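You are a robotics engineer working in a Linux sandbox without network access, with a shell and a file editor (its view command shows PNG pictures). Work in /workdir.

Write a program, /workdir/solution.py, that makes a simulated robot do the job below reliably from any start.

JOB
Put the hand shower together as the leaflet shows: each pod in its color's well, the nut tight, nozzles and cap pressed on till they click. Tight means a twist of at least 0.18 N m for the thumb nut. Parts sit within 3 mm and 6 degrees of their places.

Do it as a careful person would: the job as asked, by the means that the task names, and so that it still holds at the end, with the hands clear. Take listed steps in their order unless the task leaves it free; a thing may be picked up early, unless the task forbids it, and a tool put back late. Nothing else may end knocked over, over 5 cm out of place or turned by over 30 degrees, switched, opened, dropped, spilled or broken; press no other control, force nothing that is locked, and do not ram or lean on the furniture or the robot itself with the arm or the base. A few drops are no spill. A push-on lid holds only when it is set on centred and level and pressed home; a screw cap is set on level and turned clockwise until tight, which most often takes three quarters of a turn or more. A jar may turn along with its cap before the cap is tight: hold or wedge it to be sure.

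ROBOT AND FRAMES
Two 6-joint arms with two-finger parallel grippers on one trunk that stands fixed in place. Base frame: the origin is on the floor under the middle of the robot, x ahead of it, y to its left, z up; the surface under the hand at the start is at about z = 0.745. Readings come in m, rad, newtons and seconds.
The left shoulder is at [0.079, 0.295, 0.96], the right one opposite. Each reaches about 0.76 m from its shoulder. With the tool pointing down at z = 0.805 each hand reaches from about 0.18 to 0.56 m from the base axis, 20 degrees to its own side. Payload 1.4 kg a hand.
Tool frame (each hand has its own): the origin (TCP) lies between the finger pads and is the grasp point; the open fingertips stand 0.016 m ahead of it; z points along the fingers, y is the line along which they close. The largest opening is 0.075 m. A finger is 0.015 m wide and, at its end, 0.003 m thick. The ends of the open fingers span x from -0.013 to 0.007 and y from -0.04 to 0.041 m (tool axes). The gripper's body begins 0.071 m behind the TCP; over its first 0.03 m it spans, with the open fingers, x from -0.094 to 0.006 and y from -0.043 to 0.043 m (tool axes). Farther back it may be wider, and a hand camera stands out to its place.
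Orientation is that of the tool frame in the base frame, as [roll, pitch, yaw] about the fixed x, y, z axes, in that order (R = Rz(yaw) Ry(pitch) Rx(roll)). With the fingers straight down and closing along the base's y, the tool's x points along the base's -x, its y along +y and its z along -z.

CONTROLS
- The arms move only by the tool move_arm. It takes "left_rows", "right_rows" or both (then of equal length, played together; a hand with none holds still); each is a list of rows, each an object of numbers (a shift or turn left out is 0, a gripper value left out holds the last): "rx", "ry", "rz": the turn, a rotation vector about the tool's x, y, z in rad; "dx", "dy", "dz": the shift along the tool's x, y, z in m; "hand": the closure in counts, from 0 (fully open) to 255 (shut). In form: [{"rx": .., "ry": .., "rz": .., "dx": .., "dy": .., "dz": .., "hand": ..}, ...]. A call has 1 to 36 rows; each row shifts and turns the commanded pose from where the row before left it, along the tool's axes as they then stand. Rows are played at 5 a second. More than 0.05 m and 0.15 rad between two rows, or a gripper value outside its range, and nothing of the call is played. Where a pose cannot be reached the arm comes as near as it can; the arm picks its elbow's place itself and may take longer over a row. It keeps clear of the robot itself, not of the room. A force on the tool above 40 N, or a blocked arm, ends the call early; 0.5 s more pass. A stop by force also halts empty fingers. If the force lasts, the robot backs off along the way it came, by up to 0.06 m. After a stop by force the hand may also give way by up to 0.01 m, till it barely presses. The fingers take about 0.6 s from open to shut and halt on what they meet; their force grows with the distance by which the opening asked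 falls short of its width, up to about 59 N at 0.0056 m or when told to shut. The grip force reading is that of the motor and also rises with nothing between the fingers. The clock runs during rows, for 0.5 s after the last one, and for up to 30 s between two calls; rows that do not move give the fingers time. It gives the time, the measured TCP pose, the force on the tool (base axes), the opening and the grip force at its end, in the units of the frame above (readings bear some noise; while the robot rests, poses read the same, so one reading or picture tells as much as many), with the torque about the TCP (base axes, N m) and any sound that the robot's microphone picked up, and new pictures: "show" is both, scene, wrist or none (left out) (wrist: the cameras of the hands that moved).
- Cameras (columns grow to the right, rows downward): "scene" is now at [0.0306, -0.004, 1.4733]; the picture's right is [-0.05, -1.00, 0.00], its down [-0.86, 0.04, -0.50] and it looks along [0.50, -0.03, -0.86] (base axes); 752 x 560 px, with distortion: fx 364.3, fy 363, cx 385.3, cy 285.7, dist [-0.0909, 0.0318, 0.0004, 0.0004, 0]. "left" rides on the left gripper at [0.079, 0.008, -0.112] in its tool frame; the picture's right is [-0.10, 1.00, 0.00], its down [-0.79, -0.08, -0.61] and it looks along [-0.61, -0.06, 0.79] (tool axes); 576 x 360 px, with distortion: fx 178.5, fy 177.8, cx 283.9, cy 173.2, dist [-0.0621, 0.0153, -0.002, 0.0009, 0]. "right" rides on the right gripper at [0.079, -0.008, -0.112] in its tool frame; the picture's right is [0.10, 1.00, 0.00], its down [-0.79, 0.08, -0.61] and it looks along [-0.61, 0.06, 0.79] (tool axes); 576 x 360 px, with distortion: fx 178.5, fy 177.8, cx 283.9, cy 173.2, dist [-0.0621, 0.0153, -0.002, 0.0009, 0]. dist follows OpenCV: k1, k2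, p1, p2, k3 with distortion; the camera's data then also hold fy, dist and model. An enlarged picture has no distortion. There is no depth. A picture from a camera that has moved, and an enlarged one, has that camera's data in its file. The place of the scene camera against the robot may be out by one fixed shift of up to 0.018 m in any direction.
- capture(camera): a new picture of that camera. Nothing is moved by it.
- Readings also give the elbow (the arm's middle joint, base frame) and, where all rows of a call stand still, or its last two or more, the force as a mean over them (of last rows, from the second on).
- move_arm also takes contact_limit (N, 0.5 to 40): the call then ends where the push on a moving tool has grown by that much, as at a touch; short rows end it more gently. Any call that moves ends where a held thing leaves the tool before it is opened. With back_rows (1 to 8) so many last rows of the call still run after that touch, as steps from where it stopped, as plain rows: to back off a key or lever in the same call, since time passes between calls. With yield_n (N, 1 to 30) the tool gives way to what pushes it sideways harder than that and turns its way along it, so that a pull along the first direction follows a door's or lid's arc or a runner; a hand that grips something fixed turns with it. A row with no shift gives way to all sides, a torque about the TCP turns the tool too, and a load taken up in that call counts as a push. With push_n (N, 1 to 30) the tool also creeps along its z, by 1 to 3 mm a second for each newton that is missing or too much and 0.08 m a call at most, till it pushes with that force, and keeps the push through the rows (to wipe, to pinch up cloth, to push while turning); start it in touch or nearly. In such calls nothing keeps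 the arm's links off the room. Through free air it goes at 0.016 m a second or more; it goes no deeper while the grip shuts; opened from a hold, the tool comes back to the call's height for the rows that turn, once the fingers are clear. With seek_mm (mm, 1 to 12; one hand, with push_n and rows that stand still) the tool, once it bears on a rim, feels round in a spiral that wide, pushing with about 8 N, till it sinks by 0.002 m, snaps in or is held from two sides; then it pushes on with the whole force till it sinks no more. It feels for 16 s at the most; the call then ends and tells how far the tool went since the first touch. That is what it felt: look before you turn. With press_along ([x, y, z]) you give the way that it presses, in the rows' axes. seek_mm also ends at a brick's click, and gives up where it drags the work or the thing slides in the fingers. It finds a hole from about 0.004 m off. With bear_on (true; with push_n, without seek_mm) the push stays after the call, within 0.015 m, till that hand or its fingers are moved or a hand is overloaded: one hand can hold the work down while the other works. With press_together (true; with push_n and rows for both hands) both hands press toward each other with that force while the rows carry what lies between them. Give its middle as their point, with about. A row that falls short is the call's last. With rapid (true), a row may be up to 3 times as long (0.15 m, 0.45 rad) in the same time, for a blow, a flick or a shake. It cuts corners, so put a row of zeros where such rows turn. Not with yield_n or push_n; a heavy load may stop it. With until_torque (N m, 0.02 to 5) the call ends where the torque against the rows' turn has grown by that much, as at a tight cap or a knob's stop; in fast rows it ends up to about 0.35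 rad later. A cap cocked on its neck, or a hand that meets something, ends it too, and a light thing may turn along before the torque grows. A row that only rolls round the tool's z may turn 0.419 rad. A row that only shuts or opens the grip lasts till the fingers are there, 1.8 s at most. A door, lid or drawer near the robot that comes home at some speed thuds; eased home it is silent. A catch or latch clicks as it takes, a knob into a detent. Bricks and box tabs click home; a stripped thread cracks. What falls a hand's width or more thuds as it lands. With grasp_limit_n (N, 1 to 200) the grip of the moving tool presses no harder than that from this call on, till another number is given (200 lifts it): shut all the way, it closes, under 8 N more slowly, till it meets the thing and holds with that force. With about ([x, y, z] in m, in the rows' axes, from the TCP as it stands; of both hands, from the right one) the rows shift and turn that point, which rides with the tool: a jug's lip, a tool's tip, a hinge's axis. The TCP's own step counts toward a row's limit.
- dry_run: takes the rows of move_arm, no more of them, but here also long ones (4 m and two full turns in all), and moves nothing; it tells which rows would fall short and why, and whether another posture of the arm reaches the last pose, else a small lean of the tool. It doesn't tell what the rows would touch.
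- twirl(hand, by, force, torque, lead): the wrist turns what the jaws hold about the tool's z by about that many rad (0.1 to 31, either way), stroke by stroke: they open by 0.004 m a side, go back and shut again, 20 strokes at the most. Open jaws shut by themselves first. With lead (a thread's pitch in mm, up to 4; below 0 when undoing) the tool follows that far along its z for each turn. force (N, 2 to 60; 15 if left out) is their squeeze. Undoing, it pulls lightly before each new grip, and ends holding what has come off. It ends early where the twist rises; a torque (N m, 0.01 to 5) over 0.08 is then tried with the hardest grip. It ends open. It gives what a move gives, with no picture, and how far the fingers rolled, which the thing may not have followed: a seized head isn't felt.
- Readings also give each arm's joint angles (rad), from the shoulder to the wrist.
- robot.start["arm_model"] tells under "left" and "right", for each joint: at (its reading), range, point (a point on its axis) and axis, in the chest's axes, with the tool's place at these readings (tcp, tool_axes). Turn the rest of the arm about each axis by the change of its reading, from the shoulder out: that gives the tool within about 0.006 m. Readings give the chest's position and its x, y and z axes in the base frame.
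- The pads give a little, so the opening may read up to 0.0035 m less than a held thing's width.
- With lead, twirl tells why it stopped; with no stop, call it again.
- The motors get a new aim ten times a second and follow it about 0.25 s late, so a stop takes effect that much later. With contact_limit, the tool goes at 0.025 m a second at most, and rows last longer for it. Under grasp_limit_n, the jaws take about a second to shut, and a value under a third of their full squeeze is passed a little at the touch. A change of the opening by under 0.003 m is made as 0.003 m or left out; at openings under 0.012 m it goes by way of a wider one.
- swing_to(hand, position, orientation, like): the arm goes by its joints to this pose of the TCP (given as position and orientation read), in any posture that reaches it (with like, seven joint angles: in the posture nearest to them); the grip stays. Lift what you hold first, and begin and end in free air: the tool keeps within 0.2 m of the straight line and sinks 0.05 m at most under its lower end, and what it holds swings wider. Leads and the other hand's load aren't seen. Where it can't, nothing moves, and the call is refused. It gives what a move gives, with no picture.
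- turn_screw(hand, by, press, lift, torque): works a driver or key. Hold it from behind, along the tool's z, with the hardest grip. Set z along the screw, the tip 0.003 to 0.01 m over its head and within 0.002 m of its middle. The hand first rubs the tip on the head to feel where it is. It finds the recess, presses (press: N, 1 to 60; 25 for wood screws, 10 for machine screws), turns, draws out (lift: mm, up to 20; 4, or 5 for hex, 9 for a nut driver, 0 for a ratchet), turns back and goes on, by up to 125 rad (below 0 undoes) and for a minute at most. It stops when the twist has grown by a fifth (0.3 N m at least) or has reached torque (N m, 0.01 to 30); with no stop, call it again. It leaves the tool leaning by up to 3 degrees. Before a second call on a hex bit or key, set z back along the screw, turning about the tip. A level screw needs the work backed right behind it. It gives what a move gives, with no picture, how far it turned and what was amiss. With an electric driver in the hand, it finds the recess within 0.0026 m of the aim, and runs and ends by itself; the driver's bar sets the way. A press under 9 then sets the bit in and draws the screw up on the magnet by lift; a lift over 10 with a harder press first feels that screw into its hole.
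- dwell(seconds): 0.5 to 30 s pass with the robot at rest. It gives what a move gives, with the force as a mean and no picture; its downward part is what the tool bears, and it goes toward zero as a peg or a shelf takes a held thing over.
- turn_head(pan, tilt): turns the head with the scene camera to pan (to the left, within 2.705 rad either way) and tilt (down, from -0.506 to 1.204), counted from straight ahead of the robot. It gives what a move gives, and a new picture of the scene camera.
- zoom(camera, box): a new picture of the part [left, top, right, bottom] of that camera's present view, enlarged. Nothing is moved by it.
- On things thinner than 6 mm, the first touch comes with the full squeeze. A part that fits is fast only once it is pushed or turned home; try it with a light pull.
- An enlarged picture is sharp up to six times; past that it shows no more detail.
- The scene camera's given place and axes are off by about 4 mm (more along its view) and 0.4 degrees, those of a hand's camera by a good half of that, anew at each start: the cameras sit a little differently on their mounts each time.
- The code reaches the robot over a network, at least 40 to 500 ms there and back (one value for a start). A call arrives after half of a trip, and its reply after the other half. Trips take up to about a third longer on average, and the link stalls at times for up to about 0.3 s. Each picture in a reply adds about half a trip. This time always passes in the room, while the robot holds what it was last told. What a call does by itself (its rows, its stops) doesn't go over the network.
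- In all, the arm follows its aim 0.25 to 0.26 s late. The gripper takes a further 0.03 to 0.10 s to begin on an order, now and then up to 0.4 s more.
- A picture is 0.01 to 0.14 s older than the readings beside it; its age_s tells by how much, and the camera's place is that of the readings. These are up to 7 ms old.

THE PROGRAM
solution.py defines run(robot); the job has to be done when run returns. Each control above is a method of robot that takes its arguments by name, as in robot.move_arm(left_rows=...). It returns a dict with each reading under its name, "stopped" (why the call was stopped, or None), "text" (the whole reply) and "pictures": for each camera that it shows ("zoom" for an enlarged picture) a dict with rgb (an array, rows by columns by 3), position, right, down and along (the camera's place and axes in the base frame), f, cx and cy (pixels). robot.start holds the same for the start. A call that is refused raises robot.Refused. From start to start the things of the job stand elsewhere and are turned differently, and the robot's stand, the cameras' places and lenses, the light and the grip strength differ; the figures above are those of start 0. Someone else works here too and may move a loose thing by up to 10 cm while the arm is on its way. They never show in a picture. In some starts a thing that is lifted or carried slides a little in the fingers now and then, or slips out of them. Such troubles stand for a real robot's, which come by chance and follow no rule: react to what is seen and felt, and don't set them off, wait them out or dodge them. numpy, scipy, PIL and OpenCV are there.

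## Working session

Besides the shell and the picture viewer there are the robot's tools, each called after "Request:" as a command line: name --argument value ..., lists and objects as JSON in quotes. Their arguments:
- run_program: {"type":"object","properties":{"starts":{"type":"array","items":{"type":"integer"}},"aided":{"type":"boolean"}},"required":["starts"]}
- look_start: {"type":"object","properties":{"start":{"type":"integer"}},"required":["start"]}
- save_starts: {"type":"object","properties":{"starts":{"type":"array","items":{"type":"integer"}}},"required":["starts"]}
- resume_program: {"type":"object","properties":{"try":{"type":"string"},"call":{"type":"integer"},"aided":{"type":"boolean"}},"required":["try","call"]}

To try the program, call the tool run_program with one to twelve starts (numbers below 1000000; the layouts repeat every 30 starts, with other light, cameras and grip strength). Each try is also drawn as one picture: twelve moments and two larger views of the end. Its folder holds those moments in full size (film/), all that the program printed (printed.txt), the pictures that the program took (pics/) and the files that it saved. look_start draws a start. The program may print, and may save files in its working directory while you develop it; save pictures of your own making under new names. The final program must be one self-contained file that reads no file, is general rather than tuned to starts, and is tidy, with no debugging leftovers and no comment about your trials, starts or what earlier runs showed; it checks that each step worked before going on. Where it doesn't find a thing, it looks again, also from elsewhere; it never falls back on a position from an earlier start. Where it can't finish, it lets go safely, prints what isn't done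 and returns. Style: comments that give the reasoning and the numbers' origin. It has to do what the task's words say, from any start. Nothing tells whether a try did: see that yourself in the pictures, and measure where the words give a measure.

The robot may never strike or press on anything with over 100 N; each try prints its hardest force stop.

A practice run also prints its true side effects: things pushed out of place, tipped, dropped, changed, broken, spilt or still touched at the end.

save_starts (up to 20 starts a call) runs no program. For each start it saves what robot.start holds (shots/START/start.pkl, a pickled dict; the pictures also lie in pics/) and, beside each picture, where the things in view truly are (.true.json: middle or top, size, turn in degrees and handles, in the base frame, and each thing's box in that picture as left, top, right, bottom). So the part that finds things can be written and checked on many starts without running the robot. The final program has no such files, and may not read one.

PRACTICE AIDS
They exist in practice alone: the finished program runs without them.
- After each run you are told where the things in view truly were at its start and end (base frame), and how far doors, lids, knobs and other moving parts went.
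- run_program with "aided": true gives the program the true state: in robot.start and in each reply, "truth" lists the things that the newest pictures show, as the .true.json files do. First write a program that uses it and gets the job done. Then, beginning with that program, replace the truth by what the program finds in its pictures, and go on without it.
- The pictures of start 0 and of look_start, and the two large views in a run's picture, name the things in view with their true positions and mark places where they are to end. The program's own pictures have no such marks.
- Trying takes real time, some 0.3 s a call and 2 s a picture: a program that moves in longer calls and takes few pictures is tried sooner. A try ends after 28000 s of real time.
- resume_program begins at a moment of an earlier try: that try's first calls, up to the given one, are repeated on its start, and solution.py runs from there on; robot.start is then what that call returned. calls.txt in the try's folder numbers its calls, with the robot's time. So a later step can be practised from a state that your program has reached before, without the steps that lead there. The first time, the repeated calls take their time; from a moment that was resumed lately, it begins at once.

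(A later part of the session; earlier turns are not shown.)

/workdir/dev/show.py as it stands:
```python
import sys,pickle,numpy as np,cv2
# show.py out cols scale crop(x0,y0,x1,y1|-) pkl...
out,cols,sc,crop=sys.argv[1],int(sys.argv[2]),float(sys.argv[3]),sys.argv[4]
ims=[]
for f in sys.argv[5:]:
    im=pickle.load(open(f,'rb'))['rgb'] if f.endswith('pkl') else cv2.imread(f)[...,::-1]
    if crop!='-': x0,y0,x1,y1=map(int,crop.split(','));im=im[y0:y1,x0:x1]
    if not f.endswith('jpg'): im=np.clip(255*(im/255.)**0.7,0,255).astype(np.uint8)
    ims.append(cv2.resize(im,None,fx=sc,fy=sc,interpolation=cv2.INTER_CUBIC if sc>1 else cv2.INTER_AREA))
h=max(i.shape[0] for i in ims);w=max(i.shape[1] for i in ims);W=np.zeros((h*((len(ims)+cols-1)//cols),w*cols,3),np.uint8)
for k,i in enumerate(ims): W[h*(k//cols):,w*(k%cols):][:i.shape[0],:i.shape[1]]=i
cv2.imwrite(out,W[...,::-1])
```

```bash
cd /workdir && sed -n 1590,2130p solution.py
```

```text
        return (standing(self.xy, yaw, height) @ part.kind.resting(self.tilt * DEG)
                @ frame(axes=turn(UP * roll)) @ inverse(grip))


# ---------------------------------------------------------------- looking round and moving parts

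class Handler:
    """Finds, takes and sets down parts; one hand works at a time while the other waits aside."""

    def __init__(self, robot):
        self.robot = robot
        self.hands = [Hand(robot, side) for side in ('left', 'right')]
        self.table = Table()
        self.planner = Planner(self.table, self.hands)
        self.out = list(self.hands)      # hands that are over the table
        self.todo = list(ORDER)
        self.seats = []
        self.well_colours = None
        self.handled = set()             # the kinds that have been in the fingers
        self.missing = []                # those of them that have since gone from the table

    def travel(self, hand, goal):
        """Take a hand to a true pose, over everything, once the other one is out of the way."""
        self.park(but=hand)
        if not self.out:
            hand.anchor()
        self.out = [hand]
        hand.follow(self.planner.route(hand, goal))

    def park(self, but=None):
        """Take hands aside, out of each other's way and of the scene camera's view."""
        for hand in [hand for hand in self.out if hand is not but]:
            outward = np.sign(hand.hub[1])
            rest = frame((*hand.hub + (0.07, outward * 0.2), TABLE + 0.235),
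                         turn(UP * outward * 50 * DEG) @ DOWN)
            hand.follow(self.planner.route(hand, rest))
            self.out.remove(hand)

    def overview(self, camera, lens, **options):
        """The table from a camera's present place, from tiles that are enlarged three times."""
        area = np.linspace(Overview.NEAR_RIGHT, Overview.FAR_LEFT, 5).T
        marks = [(x, y, TABLE) for x, y in itertools.product(*area)]
        pixels = lens.project(apply(inverse(lens.pose), marks)).clip(0, lens.size)
        size = lens.size / 3
        corners = [np.linspace(low, high - step, int(np.ceil((high - low) / step - 1e-6)))
                   for low, high, step in zip(pixels.min(0), pixels.max(0), size)]
        boxes = [np.r_[corner, corner + size].tolist() for corner in itertools.product(*corners)]
        return Overview([self.robot.zoom(camera=camera, box=box)['pictures']['zoom'] for box in boxes],
                        **options)

    def survey(self):
        """Look the table over for the body and all parts, and note which have gone missing."""
        table, most = self.table, 0
        self.park()
        # At this tilt the head sees all that the arms reach; a pan shifts its viewpoint a little.
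        for pan in (0.0, 0.35, -0.35):
            lens = Lens(self.robot.turn_head(pan=pan, tilt=0.95)['pictures']['scene'])
            view = self.overview('scene', lens)
            found = view.find(self.todo, assembled(self.seats), table.vacant)
            bodies = [part for part in found if part.kind is SHOWER]
            # A part that has fallen on the body can hide it. Then it is taken to be where it was set,
            # which a hand's camera will check.
            count = len(found) if bodies else 0.5 * bool(self.handled)
            if count > most:
                most, table.body = count, bodies[0] if bodies else table.body
                table.loose = [part for part in found if norm(part.xy - table.body.xy) > 55 * MM]
                table.bare = view.bare
                table.inland, table.others = view.ground([table.body, *table.loose])
                if not self.handled:
                    self.well_colours = view.well_colours(table.body)
            if most > len(self.todo):
                break
        if not most:
            raise Trouble('the body is not to be seen')
        present = [part.kind for part in table.loose
                   if not part.vague and all(norm(part.xy - xy) > 0.02 for xy in table.vacant)]
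        self.missing = [kind for kind in self.handled if present.count(kind) < self.todo.count(kind)]

    def scout(self, kind):
        """Find a part with the hands' cameras, which see behind the things that hide it from the head."""
        table = self.table
        for hand, aside in itertools.product(self.hands, (0.06, 0.3)):
            self.travel(hand, frame((0.36, np.sign(hand.hub[1]) * aside, TABLE + 0.2), DOWN))
            lens = Lens(self.robot.capture(camera=hand.side)['pictures'][hand.side])
            view = self.overview(hand.side, lens, correction=hand.true @ hand.mount @ inverse(lens.pose),
                                 bare=table.bare)
            for part in view.find(self.todo, table.body.shape, table.vacant):
                if part.kind is kind and norm(part.xy - table.body.xy) > 0.06:
                    part.doubt = 12 * MM
                    table.loose.append(part)
                    return part
        raise Trouble(f'the {kind.name} is not to be seen')

    def sight(self, hand, part, doubt, any_way_up=False):
        """Measure a part on the table with a hand's camera; gives the picture."""
        part.doubt = max(part.doubt, doubt)
        margin = 3 * np.sqrt(part.doubt ** 2 + hand.doubt[0, 0]) + 8 * MM
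        picture = hand.look(around(part.pose, part.kind, margin))
        on_table = part.perch is None
        news = any_way_up and on_table and part.kind.rests and hand.recognise(picture, part)
        if not hand.measure(picture, part, None if on_table else self.table.body):
            self.table.vacant.append(part.xy)
            raise Trouble(f'the {part.kind.name} is not where it was')
        if news:
            raise Tipped(f'the {part.kind.name} lies {part.tilt} degrees from upright')
        return picture

    def check_hold(self, hand, picture=None):
        """Measure how the held part sits in the fingers; it must not have swivelled much."""
        kind, before = hand.held.kind, hand.grip
        if not hand.spans(kind):
            raise Trouble(f'the {kind.name} is not in the fingers')
        scenery = self.table.body if picture else None
        found = picture and hand.feel(picture, 0.7 * MM, scenery)
        found = found or hand.feel(hand.look(around(hand.carried, kind, 9 * MM)), 2.5 * MM, scenery)
        if not found or lean(inverse(before) @ hand.grip) > 8 * DEG:
            raise Trouble(f'the {kind.name} has shifted in the fingers')

    def approach(self, hand, part, pose):
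        """Bring the open fingers above a pose at a part, and measure the part."""
        self.travel(hand, backed(pose, self.planner.approach(part.kind)))
        if not hand.calibrated:
            hand.calibrate()
        hand.open(part.kind.width * MM + 2 * self.planner.GAPE)
        self.sight(hand, part, 5 * MM, any_way_up=True)

    def take(self, hand, part, way):
        """Centre the open fingers round a part by sight, grip it, lift it and check the hold."""
        kind, planner = part.kind, self.planner
        planner.tried.append(planner.grasp(part, *way))
        self.approach(hand, part, planner.tried[-1])
        goal, misses = planner.grasp(part, *way), []
        for back in (planner.approach(kind) - 8 * MM, *[12 * MM] * 5):
            hand.descend(backed(goal, back), goal, misses)
            self.sight(hand, part, 2.5 * MM)
            goal = planner.grasp(part, *way)
            miss = inverse(hand.true) @ goal
            across, along = miss[:2, 3], miss[2, 3]
            # The wrist alone can make up for 6 mm; beyond that the hand comes down anew.
            if norm(across) < 6 * MM and abs(along) < 2 * MM and lean(miss) < 1.5 * DEG:
                if norm(across) > 1.5 * MM:
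                    hand.inch(hand.true[:2, :2] @ across, Hand.TIP)
                # The pads overlap a nozzle's band by only 7 mm.
                if abs(goal[2, 3] - hand.true[2, 3]) < 2 * MM:
                    break
        hand.shut()
        hand.held, hand.grip = part, inverse(hand.true) @ part.pose
        # The pads have centred it.
        hand.grip[1, 3] -= apply(hand.grip, kind.waist)[1] + way[2] * kind.offset * MM
        self.handled.add(kind)
        # What has fallen on the body may have to come off the post.
        hand.lift((45 if part.perch is None else ROD_TOP + 5) * MM)
        self.check_hold(hand)

    def over(self, hand, target):
        """Carry the held part to above a target; gives the yaw that it is to have there."""
        for spare in (1, 0.1):
            cost, yaw = self.planner.setting(hand, hand.held, hand.grip, target, spare)
            if np.isfinite(cost):
                self.travel(hand, target.tool(hand.held, hand.grip, yaw, target.over))
                return yaw
        raise Trouble(f'the {hand.held.kind.name} cannot be set down as it is held')

    def let_go(self, hand):
        """Open the fingers just clear of the part; the pads spring back by 2 mm."""
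        hand.relax()
        hand.open(hand.width + 2 * self.planner.RELEASE + 2 * MM)
        hand.held = None

    def put(self, hand, target):
        """Set the held part down on the table."""
        part = hand.held
        yaw = self.over(hand, target)
        hand.feel(hand.look(around(hand.carried, part.kind, 9 * MM)), 1.5 * MM)
        hand.move(target.tool(part, hand.grip, yaw, 8 * MM), step=10 * MM, settle=False)
        # The height is known to a few millimetres; the soft arm takes up the rest with a few newtons.
        hand.move(target.tool(part, hand.grip, yaw, -5 * MM), step=3 * MM, settle=False, rest=1)
        height = hand.carried[2, 3] - TABLE - part.kind.resting(target.tilt * DEG)[2, 3]
        if height > 8 * MM and hand.force[2] > 8:
            raise Trouble(f'something is under the {part.kind.name}')
        part.xy, part.perch = apply(hand.carried, part.kind.waist)[:2], None
        part.tilt = min((0, *part.kind.rests), key=lambda rest: abs(rest - target.tilt))
        part.yaw = bearing(hand.carried[:2, 2 if part.tilt % 180 else 0])
        self.let_go(hand)
        hand.lift(self.planner.approach(part.kind))
        self.sight(hand, part, 4 * MM, any_way_up=True)

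    def free_spots(self, part, hands, keep_off=(), tilt=0):
        """Targets on free table where one of these hands, upright, can take a part; best first."""
        table = self.table
        spots = np.mgrid[0.2:0.56:0.015, -0.5:0.5:0.015].reshape(2, -1).T
        tubes = np.vstack([table.tubes(without=(part,)), *keep_off])
        gap = np.linalg.norm(spots[:, None] - tubes[:, :2], axis=2) - tubes[:, 3]
        # Beside a tall thing the hand's wider upper part needs room, too.
        gap = (gap - 25 * MM * (tubes[:, 4] > TABLE + 0.05)).min(1)
        gap = np.minimum(gap, table.margin(spots) + 10 * MM) - part.kind.radius * MM
        # Upright grips are easiest 0.36 m from the hub; the fingers need 18 mm round a part.
        away = np.min([np.abs(np.linalg.norm(spots - hand.hub, axis=1) - 0.36) for hand in hands], axis=0)
        cost = (np.maximum(0, 0.045 - gap) * 10 + np.maximum(0, away - 0.07) * 5
                + np.linalg.norm(spots - part.xy, axis=1))
        cost[gap < 18 * MM] = np.inf
        for _ in range(12):
            if np.isfinite(cost.min()):
                spot = spots[cost.argmin()]
                yaws = self.planner.handy(part.kind, spot, tilt)
                if len(yaws):
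                    least = part.tilt - self.planner.SWING if part.perch is None else 0
                    yield Target(spot, yaws, max(tilt, least))
                cost[np.linalg.norm(spots - spot, axis=1) < 0.04] = np.inf

    def shift(self, part, targets):
        """Move a part to the first of these targets that a hand can take it to; tells if one could."""
        for spare, target in ((spare, target) for target in targets for spare in (1, 0.3)):
            choice = self.planner.transfer(part, target, spare=spare)
            if choice:
                self.take(choice[0], part, choice[1])
                self.put(choice[0], target)
                return True
        return False

    def drag(self, part):
        """Draw a part that no grip reaches nearer, with the shut fingers hooked over it."""
        planner, length = self.planner, 75 * MM
        for hand in sorted(self.hands, key=lambda hand: norm(part.xy - hand.hub)):
            way = part.perch is None and planner.dragging(hand, part, length)
            if way:
                break
        else:
            self.table.vacant.append(part.xy)
            raise Trouble(f'there is no way to move the {part.kind.name}')
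        self.approach(hand, part, planner.hook(part, *way))
        hand.open(0)
        misses = []
        for _ in range(6):
            hover = shifted(planner.hook(part, *way), np.r_[-hand.drift(Hand.TIP), 1] * 12 * MM)
            hand.descend(backed(hover, 10 * MM), hover, misses)
            self.sight(hand, part, 2.5 * MM)
            miss = planner.hook(part, *way)[:3, 3] - hand.true[:3, 3]
            if norm(miss[:2] + miss[2] * hand.drift(Hand.TIP)) < 2.5 * MM:
                break
        for _ in range(3):
            # At this reach the shoulder sticks so hard that one dip may fall short.
            gap = hand.true[2, 3] - planner.hook(part, *way)[2, 3]
            if gap > 2 * MM:
                hand.dip(gap + 1 * MM, Hand.TIP)
        pull = np.r_[-length * ray(way[0]), 0]
        # A light push keeps the fingers on the part without adding much to the table's friction.
        hand.move(shifted(hand.true, pull), step=5 * MM, settle=False, push=1.5)
        part.xy = part.xy + pull[:2]
        hand.relax()
        hand.lift(35 * MM)
        self.sight(hand, part, 8 * MM, any_way_up=True)

    def ferry(self, part, hands, keep_off=()):
        """Bring a part to stand upright on a free spot within easy reach of one of these hands."""
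        for _ in range(5):
            # A part that is let go within 20 degrees of a way to rest rocks into it by itself.
            # Where no hand can tip it up, it is laid down more handily.
            tilts = [tilt for tilt in (0, *part.kind.rests)
                     if 0 <= part.tilt - tilt < self.planner.SWING + 20 or part.perch is not None]
            if not any(self.shift(part, self.free_spots(part, hands, keep_off, tilt)) for tilt in tilts):
                self.drag(part)
            elif not part.tilt:
                return
        raise Trouble(f'the {part.kind.name} cannot be gripped')

    def withdraw(self):
        """After trouble: get the hands clear, and put back what one of them still holds."""
        for hand in self.out:
            part = hand.held
            # Fingers that have lost a part may have shut on the body's post.
            if not part or hand.width < 0.6 * part.kind.width * MM:
                self.let_go(hand)
            low = apply(hand.true, hand.skin(hand.width))[:, 2].min() - TABLE
            if low < 0.1:
                # Higher than the finished shower, whatever the hand was in or beside.
                hand.lift(0.105 - low)
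            if hand.held:
                yaws = np.array([part.yaw]) if part.kind is SHOWER else ROUND
                spots = [part.xy] if part.perch is None else []
                spots += [target.xy for target in self.free_spots(part, [hand])]
                for tilt, spot in itertools.product((0, *part.kind.rests), spots):
                    target = Target(spot, yaws, tilt)
                    if np.isfinite(self.planner.setting(hand, part, hand.grip, target, 0.1)[0]):
                        return self.put(hand, target)
                raise Trouble(f'there is no place for the {part.kind.name}')


# ---------------------------------------------------------------- the leaflet's steps

class Job(Handler):
    """The leaflet's steps, each checked before the next one begins."""
    SWEEP = 105 * DEG    # the wrist rolls this far either way; its limit is 118 degrees
    THREAD = 6.1         # mm that the nut is screwed down, at 1 mm a turn
    TIGHT = 0.29         # N m: the 0.18 asked for, and three times the reading's noise on top

    def __init__(self, robot):
        super().__init__(robot)
        self.turned = 0.0        # by how much (rad) the nut has been turned
        self.twists = [0.0]      # with which it has resisted, step by step
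        self.tight = False

    def work(self):
        self.persist(self.survey)
        self.persist(self.register)
        self.persist(self.place_body)
        while self.todo:
            self.persist(self.assemble)
            if self.seats[-1].kind is THUMB:
                self.persist(self.tighten)
        self.park()

    def persist(self, step):
        """Do a step; after trouble clear the hands, look again and try anew."""
        lost = False
        for _ in range(16):
            try:
                if lost:
                    self.withdraw()
                    self.survey()
                    lost = False
                return step()
            except Tipped as news:
                print(f'Seen: {news}.')
            except (Trouble, self.robot.Refused) as trouble:
                lost = True
                print(f'Trouble: {trouble}.')
                for hand in self.out:
                    hand.mistrust(5 * MM, 3 * MM, 1 * DEG)
        raise Hopeless

    def register(self):
        """Find the scene camera's error on the body, which cannot be mistaken for a neighbour."""
        body, seen_at = self.table.body, self.table.body.xy
        for hand in self.hands:
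            hand.forget()
        ways = [(cost, hand, way) for hand in self.hands for cost, *way in self.planner.grasps(hand, body)]
        if not ways:
            raise Trouble('the body is out of reach')
        _, first, way = min(ways, key=lambda option: option[0])
        self.approach(first, body, self.planner.grasp(body, *way))
        # If someone has moved the body meanwhile, that shift would pass for the camera's error.
        self.survey()
        if norm(self.table.body.xy - seen_at) > 4 * MM:
            raise Trouble('the body has been moved')
        for hand in set(self.hands) - {first}:
            hand.error[:2], hand.doubt[:2, :2] = first.error[:2], np.eye(2) * (7 * MM) ** 2

    # -- step 1: the body goes where upright hands can work on it

    def work_places(self):
        """Places for the body, best first, each with the parts that are in the way there."""
        table, body = self.table, self.table.body
        loose = np.array([(*part.xy, part.kind.radius * MM) for part in table.loose])
        found = []
        for x, y, twist in np.mgrid[0.28:0.52:0.01, -0.15:0.151:0.015, -24:25:8].reshape(3, -1).T:
            there = Part(SHOWER, (x, y), body.yaw + twist * DEG)
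            # An upright hand reaches 0.48 m from its arm's hub.
            near, far = sorted(norm(there.xy - hand.hub) for hand in self.hands)
            # The head and the 0.2 m long handle, as circles.
            spine = there.xy + np.outer(np.arange(0, 0.21, 0.02), ray(there.yaw))
            radius = np.where(np.arange(len(spine)) == 0, 62 * MM, 13 * MM)
            if near > 0.445 or (table.margin(spine) < radius).any():
                continue
            other_gaps, gaps = ((np.linalg.norm(spine[:, None] - things[:, :2], axis=2)
                                 - radius[:, None] - things[:, 2]).min(0)
                                for things in (table.others[:, [0, 1, 3]], loose))
            if other_gaps.min(initial=1) < 0.035:
                continue
            # A cost of about 1 is one more trip: to clear a part away, or to hand one on because
            # the farther hand does not reach the body.
            cost = (40 * max(0, near - 0.42) + 25 * max(0, far - 0.44) + 40 * max(0, far - 0.48)
                    + np.where(gaps < 0.016, 1.2, 20 * np.maximum(0, 0.03 - gaps)).sum()
                    + abs(twist) / 100 + 0.5 * norm(there.xy - body.xy))
            found.append((cost, there, [part for part, gap in zip(table.loose, gaps) if gap < 0.016]))
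        return [place[1:] for place in sorted(found, key=lambda place: place[0])]

    def place_body(self):
        """Clear the best place to which a hand can lift the body, and set it there."""
        body = self.table.body
        for there, in_the_way in self.work_places()[:40]:
            target = Target(there.xy, np.array([there.yaw]), over=55 * MM)
            if norm(there.xy - body.xy) < 15 * MM and not in_the_way:
                return
            for part in in_the_way:
                self.ferry(part, self.hands, [there.tubes()])
            if self.shift(body, [target]):
                return
        raise Trouble('there is no place for the body')

    # -- steps 2 to 9: a part goes into its seat

    def free_seats(self, kind):
        """The seats that a part of this kind may go into."""
        places = [np.zeros(2)]
        if kind in PODS:
            places = [WELLS[self.well_colours.index(kind)]]
        if kind is SPRAY:
            twist = next(seat.twist for seat in self.seats if seat.kind is FRONT)
            places = [hole for hole in HOLES @ turn(UP * twist)[:2, :2].T
                      if all(norm(hole - seat.xy) > 10 for seat in self.seats if seat.kind is SPRAY)]
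        return [Seat(kind, place, kind.seat) for place in places]

    def target(self, seat):
        """A seat as a target for the planner; the part arrives well above all that is fitted."""
        body = self.table.body
        yaws = body.yaw + np.arange(4) * np.pi / 2 if seat.kind is FRONT else ROUND
        top = body.shape.tubes[:, 5].max() * MM
        return Target(seat.pose(body)[:2, 3], yaws, height=seat.height * MM, over=top + 14 * MM)

    def fetch(self, kind):
        """Take a part in such a way that it can be fitted; gives the hand and the seat."""
        parts = sorted((part for part in self.table.loose if part.kind is kind),
                       key=lambda part: norm(part.xy - self.table.body.xy)) or [self.scout(kind)]
        seats = self.free_seats(kind)
        fitter = min(self.hands,
                     key=lambda hand: min(norm(self.target(seat).xy - hand.hub) for seat in seats))
        for _ in range(3):
            for seat in seats:
                choice = self.planner.transfer(parts[0], self.target(seat), self.planner.STEEPEST)
                if choice and not parts[0].tilt:
                    self.take(choice[0], parts[0], choice[1])
                    return choice[0], seat
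            self.ferry(parts[0], [fitter])
        raise Trouble(f'no hand can take the {kind.name} to the body')

    def peek(self, hand, seat):
        """The face plate hides the body from the camera, so it is held aside for the look."""
        def above(aside=0):
            pose = seat.pose(self.table.body, self.target(seat).over)
            return shifted(pose, aside) @ inverse(hand.grip)

        away = bearing(-hand.true[:2, 0])
        asides = [55 * MM * np.r_[ray(away + angle * DEG), 0]
                  for angle in (0, 45, -45, 90, -90, 135, -135)]
        aside = asides[np.argmax(hand.can_reach([above(1.2 * aside) for aside in asides]))]
        # The hand arrives in the direction in which it will return, so that the backlash stays put.
        hand.move(above(), above(1.2 * aside), above(aside), step=12 * MM)
        self.sight(hand, self.table.body, 5 * MM)
        hand.move(above(), step=12 * MM)

    def gauge(self, hand, seat):
        """See the held part and the body in one picture: the way to its seat, and its height."""
        body, kind = self.table.body, seat.kind
        picture = hand.look(np.vstack([around(hand.carried, kind, 5 * MM),
                                       around(seat.pose(body), kind, 12 * MM)]))
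        self.check_hold(hand, picture)
        if kind is not FRONT and not hand.measure(picture, body):
            self.sight(hand, body, 6 * MM)
        return seat.pose(body)[:2, 3] - hand.carried[:2, 3], hand.carried[2, 3] - TABLE

    def align(self, hand, seat, level):
        """Hold the part just above `level`, so that a dip takes it into its seat; gives its height."""
        foot = hand.grip[:3, 3]

        def hover(rise=0.0):
            # A move ends within 2 mm of its height as a rule, but now and then 7 mm lower.
            there = seat.pose(self.table.body, level + 8 * MM + rise)
            return shifted(there, (*-8 * MM * hand.drift(foot), 0)) @ inverse(hand.grip)

        misses, shortfalls, far_off = [], [], True
        hand.descend(hover(8 * MM), hover(), misses)
        for attempts_left in range(6, -1, -1):
            miss, height = self.gauge(hand, seat)
            miss -= (height - level) * hand.drift(foot)
            if not far_off:
                shortfalls.append(miss)
            askew = turn_vector(hover()[:3, :3] @ hand.true[:3, :3].T)
            askew[2] *= bool(seat.kind.symmetry)
            far_off = norm(miss) > 5 * MM or not 0 < height - level < 13 * MM or norm(askew) > 2 * DEG
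            # The parts have about a millimetre of play in their seats.
            if not attempts_left or not far_off and norm(miss) < 0.9 * MM:
                return height
            if far_off:
                hand.descend(hover(12 * MM), hover(), misses)
            else:
                hand.inch(miss + aim_off(shortfalls), foot)

    def lower(self, hand, seat, height):
        """Lower the held part slowly along its seat's axis, toward a height above the table."""
        goal = seat.pose(self.table.body, height) @ inverse(hand.grip)
        hand.move(goal, step=3 * MM, settle=False, rest=2)

    def works_in(self, hand, seat, level):
        """Stir the part until it has sunk below `level`; tells whether it has."""
        for effort in range(4):
            miss, height = self.gauge(hand, seat)
            if height < level or effort == 3 or norm(miss) > 6 * MM:
                return height < level
            if effort:
                hand.press(1 + 2 * effort)
            # The face plate's square hole has to meet the post's corners, too.
            wiggle = (5 + 2 * effort) * DEG if seat.kind is FRONT else 0
            hand.stir(miss, hand.grip[:3, 3], (8 + 4 * effort) * MM, wiggle)

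    def slides_home(self, hand, seat):
        """Lead a loosely fitting part past its narrow places and down; tells whether it went."""
        first, *later = ((seat.height + entry) * MM for entry in seat.kind.entries)
        hand.dip(self.align(hand, seat, first) - first + 6 * MM, hand.grip[:3, 3])
        # Only the readings tell the face plate's height, and under load they are up to 3 mm low.
        sunk = 4 * MM if seat.kind is FRONT else 1.2 * MM
        if not self.works_in(hand, seat, first - sunk):
            return False
        for level in later:
            self.lower(hand, seat, level - 8 * MM)
            if not self.works_in(hand, seat, level - sunk):
                return False
        if seat.kind is THUMB:
            seat.height += self.THREAD
        self.lower(hand, seat, (seat.height - 4) * MM)
        return self.works_in(hand, seat, (seat.height + 3) * MM)

    def clicks_home(self, hand, seat):
        """Set a nozzle or the cap on and press until it clicks; tells whether it did."""
        level = (seat.height + seat.kind.entries[0]) * MM
        hand.clicked = False
        hand.dip(self.align(hand, seat, level) - level + 5 * MM, hand.grip[:3, 3])
        miss, _ = self.gauge(hand, seat)
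        for radius in (6 * MM, 10 * MM):
            if norm(miss) > 1.5 * MM:
                hand.stir(miss, hand.grip[:3, 3], radius)
                miss, _ = self.gauge(hand, seat)
        # They click at 10 to 14 N; the wrist buckles above 25 N.
        for force in (8, 14, 19, 23):
            if norm(miss) < 2.2 * MM and not hand.clicked:
                hand.press(force)
        if not hand.clicked:
            # A click between two calls can go unheard, and then lifting would take the shower along.
            miss, height = self.gauge(hand, seat)
            return hand.clicked or norm(miss) < 1.5 * MM and height < (seat.height + 1.3) * MM
        return True

    def rise_of(self, hand, seat):
        """Look at a part that has been let go: how far it is above its seat (inf if it is not there)."""
        body = self.table.body
        rest = assembled(other for other in self.seats if other is not seat)
        body.shape = rest + seat.kind.shape.moved(*seat.xy, seat.height, seat.twist)
        try:
            offset = hand.inspect(self.sight(hand, body, 3 * MM), body, seat, rest)
            if offset is not None and seat.kind.symmetry:
                seat.twist += offset[1]
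```

```bash
cd /workdir && sed -n 2130,2309p solution.py; sed -n 655,700p solution.py; cd runs/047_start234/pics; ls | grep png | awk -F_ '$1>=455 && $1<=570' | tr '\n' ' '
```

```text
                seat.twist += offset[1]
        finally:
            body.shape = assembled(self.seats)
        return np.inf if offset is None else offset[0]

    def record(self, part, seat):
        """Note that the next part is in its seat."""
        self.seats.append(seat)
        self.todo.pop(0)
        self.table.loose.remove(part)
        self.table.body.shape = assembled(self.seats)

    def seat_of(self, hand, kind, pose):
        """The seat that a part has fallen right into, given its rough pose; or None."""
        # A pod in its well shows few edges of its own, so its pose is rougher than that of the others.
        rough = 2.5 if kind in PODS else 1
        if kind is self.todo[0] and lean(pose) < rough * 6 * DEG:
            for seat in self.free_seats(kind):
                seat.height += self.THREAD * (kind is THUMB)
                if norm((pose - seat.pose(self.table.body))[:3, 3]) < rough * 6 * MM:
                    return seat if abs(self.rise_of(hand, seat)) < 2.5 * MM else None
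        return None

    def retrieve(self, kind):
        """Look for a missing part in and on the body, and take it back to the table.

        It stays if it has fallen right into its seat; tells whether that is so.
        """
        table, body = self.table, self.table.body
        hand = min(self.hands, key=lambda hand: norm(body.xy - hand.hub))
        views = []
        for roll in (-80 * DEG, 80 * DEG):
            axes = turn(UP * (bearing(body.xy - hand.hub) + roll)) @ DOWN
            self.travel(hand, hand.raised(frame((*body.xy, TABLE), axes), 0.13))
            views.append(hand.view(body))
        pose = seek(kind, body, views)
        if pose is None:
            return False
        print(f'Seen: the {kind.name} has fallen on the body.')
        seat = self.seat_of(hand, kind, pose)
        part = Part.astray(kind, seat.pose(body) if seat else pose)
        # The head has taken it for something unknown, or something else for it.
        table.others = table.others[np.linalg.norm(table.others[:, :2] - part.xy, axis=1)
                                    > (kind.radius + 45) * MM]
        table.loose = [part] + [other for other in table.loose if other.kind is not kind
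                                or not other.vague and norm(other.xy - part.xy) > 0.06]
        # Parts with a pattern are taken out in any case, to see which way up they are or to press them.
        if seat and not kind.pattern:
            self.record(part, seat)
            return True
        self.ferry(part, self.hands)
        return False

    def assemble(self):
        """Fit the part that is next. If it stands proud when let go, it is gripped and fitted again."""
        kind, body = self.todo[0], self.table.body
        while self.missing:
            if self.retrieve(self.missing.pop()):
                return
        hand, seat = self.fetch(kind)
        part = hand.held
        seat.twist = self.over(hand, self.target(seat)) - body.yaw
        self.check_hold(hand)
        for _ in range(3):
            seat.height = kind.seat
            if kind is FRONT:
                self.peek(hand, seat)
            else:
                self.sight(hand, body, 5 * MM)
            if self.clicks_home(hand, seat) if kind.clicks else self.slides_home(hand, seat):
                self.let_go(hand)
                gripped_at = hand.true
                hand.lift(30 * MM)
                rise = self.rise_of(hand, seat)
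                # The task allows 3 mm. What has clicked is fast, and a pull would lift the shower.
                if rise < 2.5 * MM or kind.clicks:
                    if kind.clicks:
                        print(f'The {kind.name}', 'has clicked.' if hand.clicked else 'is seen to be home.')
                    return self.record(part, seat)
                hand.move(gripped_at)
                hand.shut()
                hand.held = part
                self.check_hold(hand)
            hand.lift((kind.seat + kind.entries[0] + 12) * MM + TABLE - hand.carried[2, 3])
        raise Trouble(f'the {kind.name} does not go home')

    # -- step 7: the nut is turned home

    def tighten(self):
        """Screw the nut down stroke by stroke, regripping it, until the twist is enough."""
        body, nut = self.table.body, self.seats[-1]
        hand = min(self.hands, key=lambda hand: norm(body.xy - hand.hub))
        outward = bearing(body.xy - hand.hub)

        def tool(axis, roll, tip):
            """The upright tool over an axis (x, y), with its fingertips at the height `tip`."""
            axes = turn(UP * (outward + roll)) @ DOWN
            return frame(np.r_[axis, TABLE + tip] - axes @ Hand.TIP, axes)

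        def arc(axis, end, tips, step):
            """A path from the present roll to `end`, in rows of `step` (rad)."""
            start = wrap(bearing(-hand.true[:2, 0]) - outward)
            rows = np.linspace((start, tips[0]), (end, tips[1]), int(abs(end - start) / step) + 2)
            return hand.reach(hand.asked([tool(axis, *row) for row in rows[1:]]))

        self.travel(hand, tool(body.xy, self.SWEEP, (nut.height + 30) * MM))
        if not hand.calibrated:
            hand.calibrate()
        hand.open((THUMB.width + 18) * MM)
        self.sight(hand, body, 5 * MM)
        # The thread runs free at least until the last three quarters of a turn.
        twists, free = self.twists, (self.THREAD - 0.75) * 2 * np.pi
        idle = []        # what the wrist's own friction adds to the twist
        for _ in range(20):
            # The fingertips stay well above the face plate's hub, which is as wide as the nut.
            tip = (nut.height + 5) * MM
            hand.follow(np.vstack([
                arc(body.xy, self.SWEEP, (tip + 4 * MM, tip + 12 * MM), 0.14),
                hand.reach(hand.asked([tool(body.xy, self.SWEEP, tip + up * MM) for up in (8, 4, 1, 0)]))]))
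            rise = self.rise_of(hand, nut)
            if np.isinf(rise):
                raise Trouble('the thumb nut is not to be seen on its rod')
            nut.height += rise / MM / 2
            # The pads overlap the nut's rim by only 7 mm, and the sticking arm may stop too high.
            short = apply(hand.true, Hand.TIP)[2] - TABLE - (nut.height + 5) * MM
            if short > 3 * MM:
                hand.dip(short - 1 * MM, Hand.TIP)
            hand.shut()
            if not hand.spans(THUMB):
                raise Trouble('the thumb nut is not in the fingers')
            # The pads have centred the hand on the nut; across them the picture tells where it is.
            *axis, tip = apply(hand.true, Hand.TIP) - UP * TABLE
            axis += hand.true[:2, 0] * (hand.true[:2, 0] @ (body.xy - axis))
            roll, strained = self.SWEEP, 0.0
            while roll > -self.SWEEP and strained < 50 * DEG and twists[-1] < self.TIGHT:
                # The twist rises over some 35 degrees, and then the body would turn along.
                rising = max(twists[-2:]) > 0.08
                step = 6 * DEG if rising else max(25 * DEG, free - self.turned)
                strained += step * rising
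                end, fast = max(roll - step, -self.SWEEP), step > 25 * DEG
                try:
                    # Pushing down holds the body on the table.
                    hand.follow(arc(axis, end, (tip, tip), 0.13 if fast else 0.07), settle=False, rest=1,
                                push=7 + 10 * strained, **{'until_torque': 0.22} if fast else {})
                    twists.append(hand.twist - np.median(idle or [0.05]))
                except Stopped:
                    end = wrap(bearing(-hand.true[:2, 0]) - outward)
                    twists.append(0.1)
                if fast and twists[-1] < 0.08:
                    idle.append(hand.twist)
                self.turned += roll - end
                nut.height = max(THUMB.seat, nut.height - (roll - end) / (2 * np.pi))
                roll = end
            hand.relax()
            hand.open((THUMB.width + 18) * MM)
            # Where the body has begun to turn along, a smaller margin over 0.18 N m has to do.
            if twists[-1] >= (self.TIGHT if strained < 50 * DEG else 0.22):
                hand.lift(25 * MM)
                nut.height = THUMB.seat
                # A nut that has jammed on its way down twists as hard as a tight one.
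                self.tight = self.rise_of(hand, nut) < 2.5 * MM or self.turned > free
                break
        if not self.tight:
            raise Trouble('the thumb nut does not get tight')
        print(f'The thumb nut is tight: {twists[-1]:.2f} N m.')


def run(robot):
    """Do the job; if it cannot be finished, put down what is held and tell what is left."""
    job = Job(robot)
    try:
        job.work()
        print('The hand shower is assembled.')
    except Hopeless:
        with contextlib.suppress(Trouble, Tipped, robot.Refused):
            job.withdraw()
        with contextlib.suppress(Trouble, robot.Refused):
            job.park()
        left = [kind.name for kind in job.todo] + ['tightening the nut'] * (not job.tight)
        print('Not done:', ', '.join(left) or 'taking the hands aside')


def seek(kind, body, views):
    """Search views of the body for a part that has fallen into or onto it: its pose, or None.

    Each view is a picture and the base frame's pose in that camera's frame. From one side alone a
    round end would pass for the whole part, so every guess has to hold in all of them.
    """
    # A fit finds its way from some 7 mm off at the rim. Only small parts tumble in so short a fall.
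    step = min(7 / kind.radius, 30 * DEG)
    turns = [turn(tilt * np.r_[ray(yaw), 0]) for tilt in np.arange(0, np.pi if kind.rests else 0.6, step)
             for yaw in np.linspace(0, 2 * np.pi, max(1, round(2 * np.pi * np.sin(tilt) / step)), False)]
    places, aside = [UP * kind.seat * MM + kind.waist], 18 * MM
    if kind.rests:
        places += [np.r_[36 * ray(angle), body.shape.rim()[1] + 8] * MM for angle in ROUND[::4]]
        aside = 7 * MM

    def follow(waist, views, aside):
        """Fit the part in one view after the other, from a pose that has its origin in the waist."""
        cov = np.diag([aside, aside, 10 * MM, *[step / 2] * 3]) ** 2
        qualities, coloured = [], not kind.rests     # only the small parts have look-alikes
        for picture, base in views:
            match = picture.fit(kind.shape, lambda x: base @ nudged(waist, x) @ frame(-kind.waist), cov,
                                starts=1)
            # The views are known to about a millimetre and a degree against each other.
            waist, cov = nudged(waist, match.x), match.cov + np.diag([1 * MM] * 3 + [1 * DEG] * 3) ** 2
            qualities.append(match.quality)
            coloured = coloured or picture.has_colour(kind, match.pose)
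        return coloured * np.mean(qualities), waist

    found = []
    for first in (views, views[::-1]):
        guesses = [follow(body.pose @ frame(place, axes), first[:1], aside)
                   for place in places for axes in turns]
        guesses.sort(key=lambda guess: -guess[0])
        found += [follow(waist, first * 2, 2 * MM) for _, waist in guesses[:len(guesses) // 6 + 1]]
    quality, waist = max(found, key=lambda guess: guess[0])
    # The body's own rounds lend a small part up to a third of its edges. A large one can hardly be
    # anywhere else, and the body may hide most of it.
    return waist @ frame(-kind.waist) if quality > (0.36 if kind.rests else 0.2) else None


# ---------------------------------------------------------------- finding things on the table

def disc(radius):
    return cv2.getStructuringElement(cv2.MORPH_ELLIPSE, (2 * radius + 1,) * 2)
456_zoom.png 458_zoom.png 459_zoom.png 461_zoom.png 463_zoom.png 465_zoom.png 467_zoom.png 474_zoom.png 478_zoom.png 480_zoom.png 483_zoom.png 485_zoom.png 486_zoom.png 488_zoom.png 490_zoom.png 492_zoom.png 494_zoom.png 496_zoom.png 499_zoom.png 501_zoom.png 502_zoom.png 504_zoom.png 506_zoom.png 508_zoom.png 510_zoom.png 512_zoom.png 518_zoom.png 521_zoom.png 527_scene.png 528_zoom.png 529_zoom.png 530_zoom.png 531_zoom.png 532_zoom.png 533_zoom.png 538_zoom.png 541_zoom.png 547_zoom.png 549_zoom.png 552_zoom.png 554_zoom.png 559_zoom.png 564_zoom.png 569_zoom.png 
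```

```bash
cd /workdir && P=runs/047_start234/pics; F=$(ls $P | grep png | awk -F_ '$1>=462 && $1<=570' | sed "s#^#$P/#"); ./py dev/show.py /tmp/s234.png 7 0.38 - $F; sed -n 395,440p runs/047_start234/calls.txt | cut -c1-60 | tr '\n' ';'; sed -n 505,530p runs/047_start234/calls.txt | tr '\n' ';'
```

```text
395 892.7 s move_arm;396 893.0 s zoom;397 903.1 s move_arm;398 904.1 s swing_to;399 910.4 s move_arm;400 911.5 s move_arm;401 911.8 s zoom;402 914.8 s move_arm;403 915.1 s zoom;404 918.9 s move_arm;405 920.7 s move_arm;406 923.0 s move_arm;407 923.3 s zoom;408 927.3 s move_arm;409 927.7 s zoom;410 928.3 s zoom;411 932.1 s move_arm;412 932.5 s zoom;413 937.3 s move_arm;414 937.6 s zoom;415 942.3 s move_arm;416 942.6 s zoom;417 946.1 s move_arm;418 946.5 s zoom;419 949.7 s move_arm;420 951.6 s move_arm;421 953.4 s move_arm;422 954.6 s move_arm;423 956.2 s move_arm;424 958.3 s move_arm;425 958.6 s zoom;426 966.0 s move_arm;427 967.2 s move_arm;428 967.6 s zoom;429 970.7 s move_arm;430 971.0 s zoom;431 973.0 s move_arm;432 975.2 s move_arm;433 975.5 s zoom;434 979.0 s move_arm;435 979.3 s zoom;436 979.9 s zoom;437 984.2 s move_arm;438 984.5 s zoom;439 989.6 s move_arm;440 990.0 s zoom;505 1180.7 s move_arm;506 1181.1 s zoom;507 1183.0 s move_arm;508 1185.0 s move_arm;509 1188.3 s move_arm;510 1190.2 s move_arm;511 1190.6 s zoom;512 1192.5 s move_arm;513 1194.5 s move_arm;514 1197.8 s move_arm;515 1199.7 s move_arm;516 1200.1 s zoom;517 1202.0 s move_arm;518 1204.0 s move_arm;519 1207.3 s move_arm;520 1209.2 s move_arm;521 1209.6 s zoom;522 1211.5 s move_arm;523 1213.5 s move_arm;524 1216.8 s move_arm;525 1218.7 s move_arm;526 1219.1 s zoom;527 1221.0 s move_arm;528 1223.2 s move_arm;529 1226.5 s move_arm;530 1228.4 s move_arm;
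```

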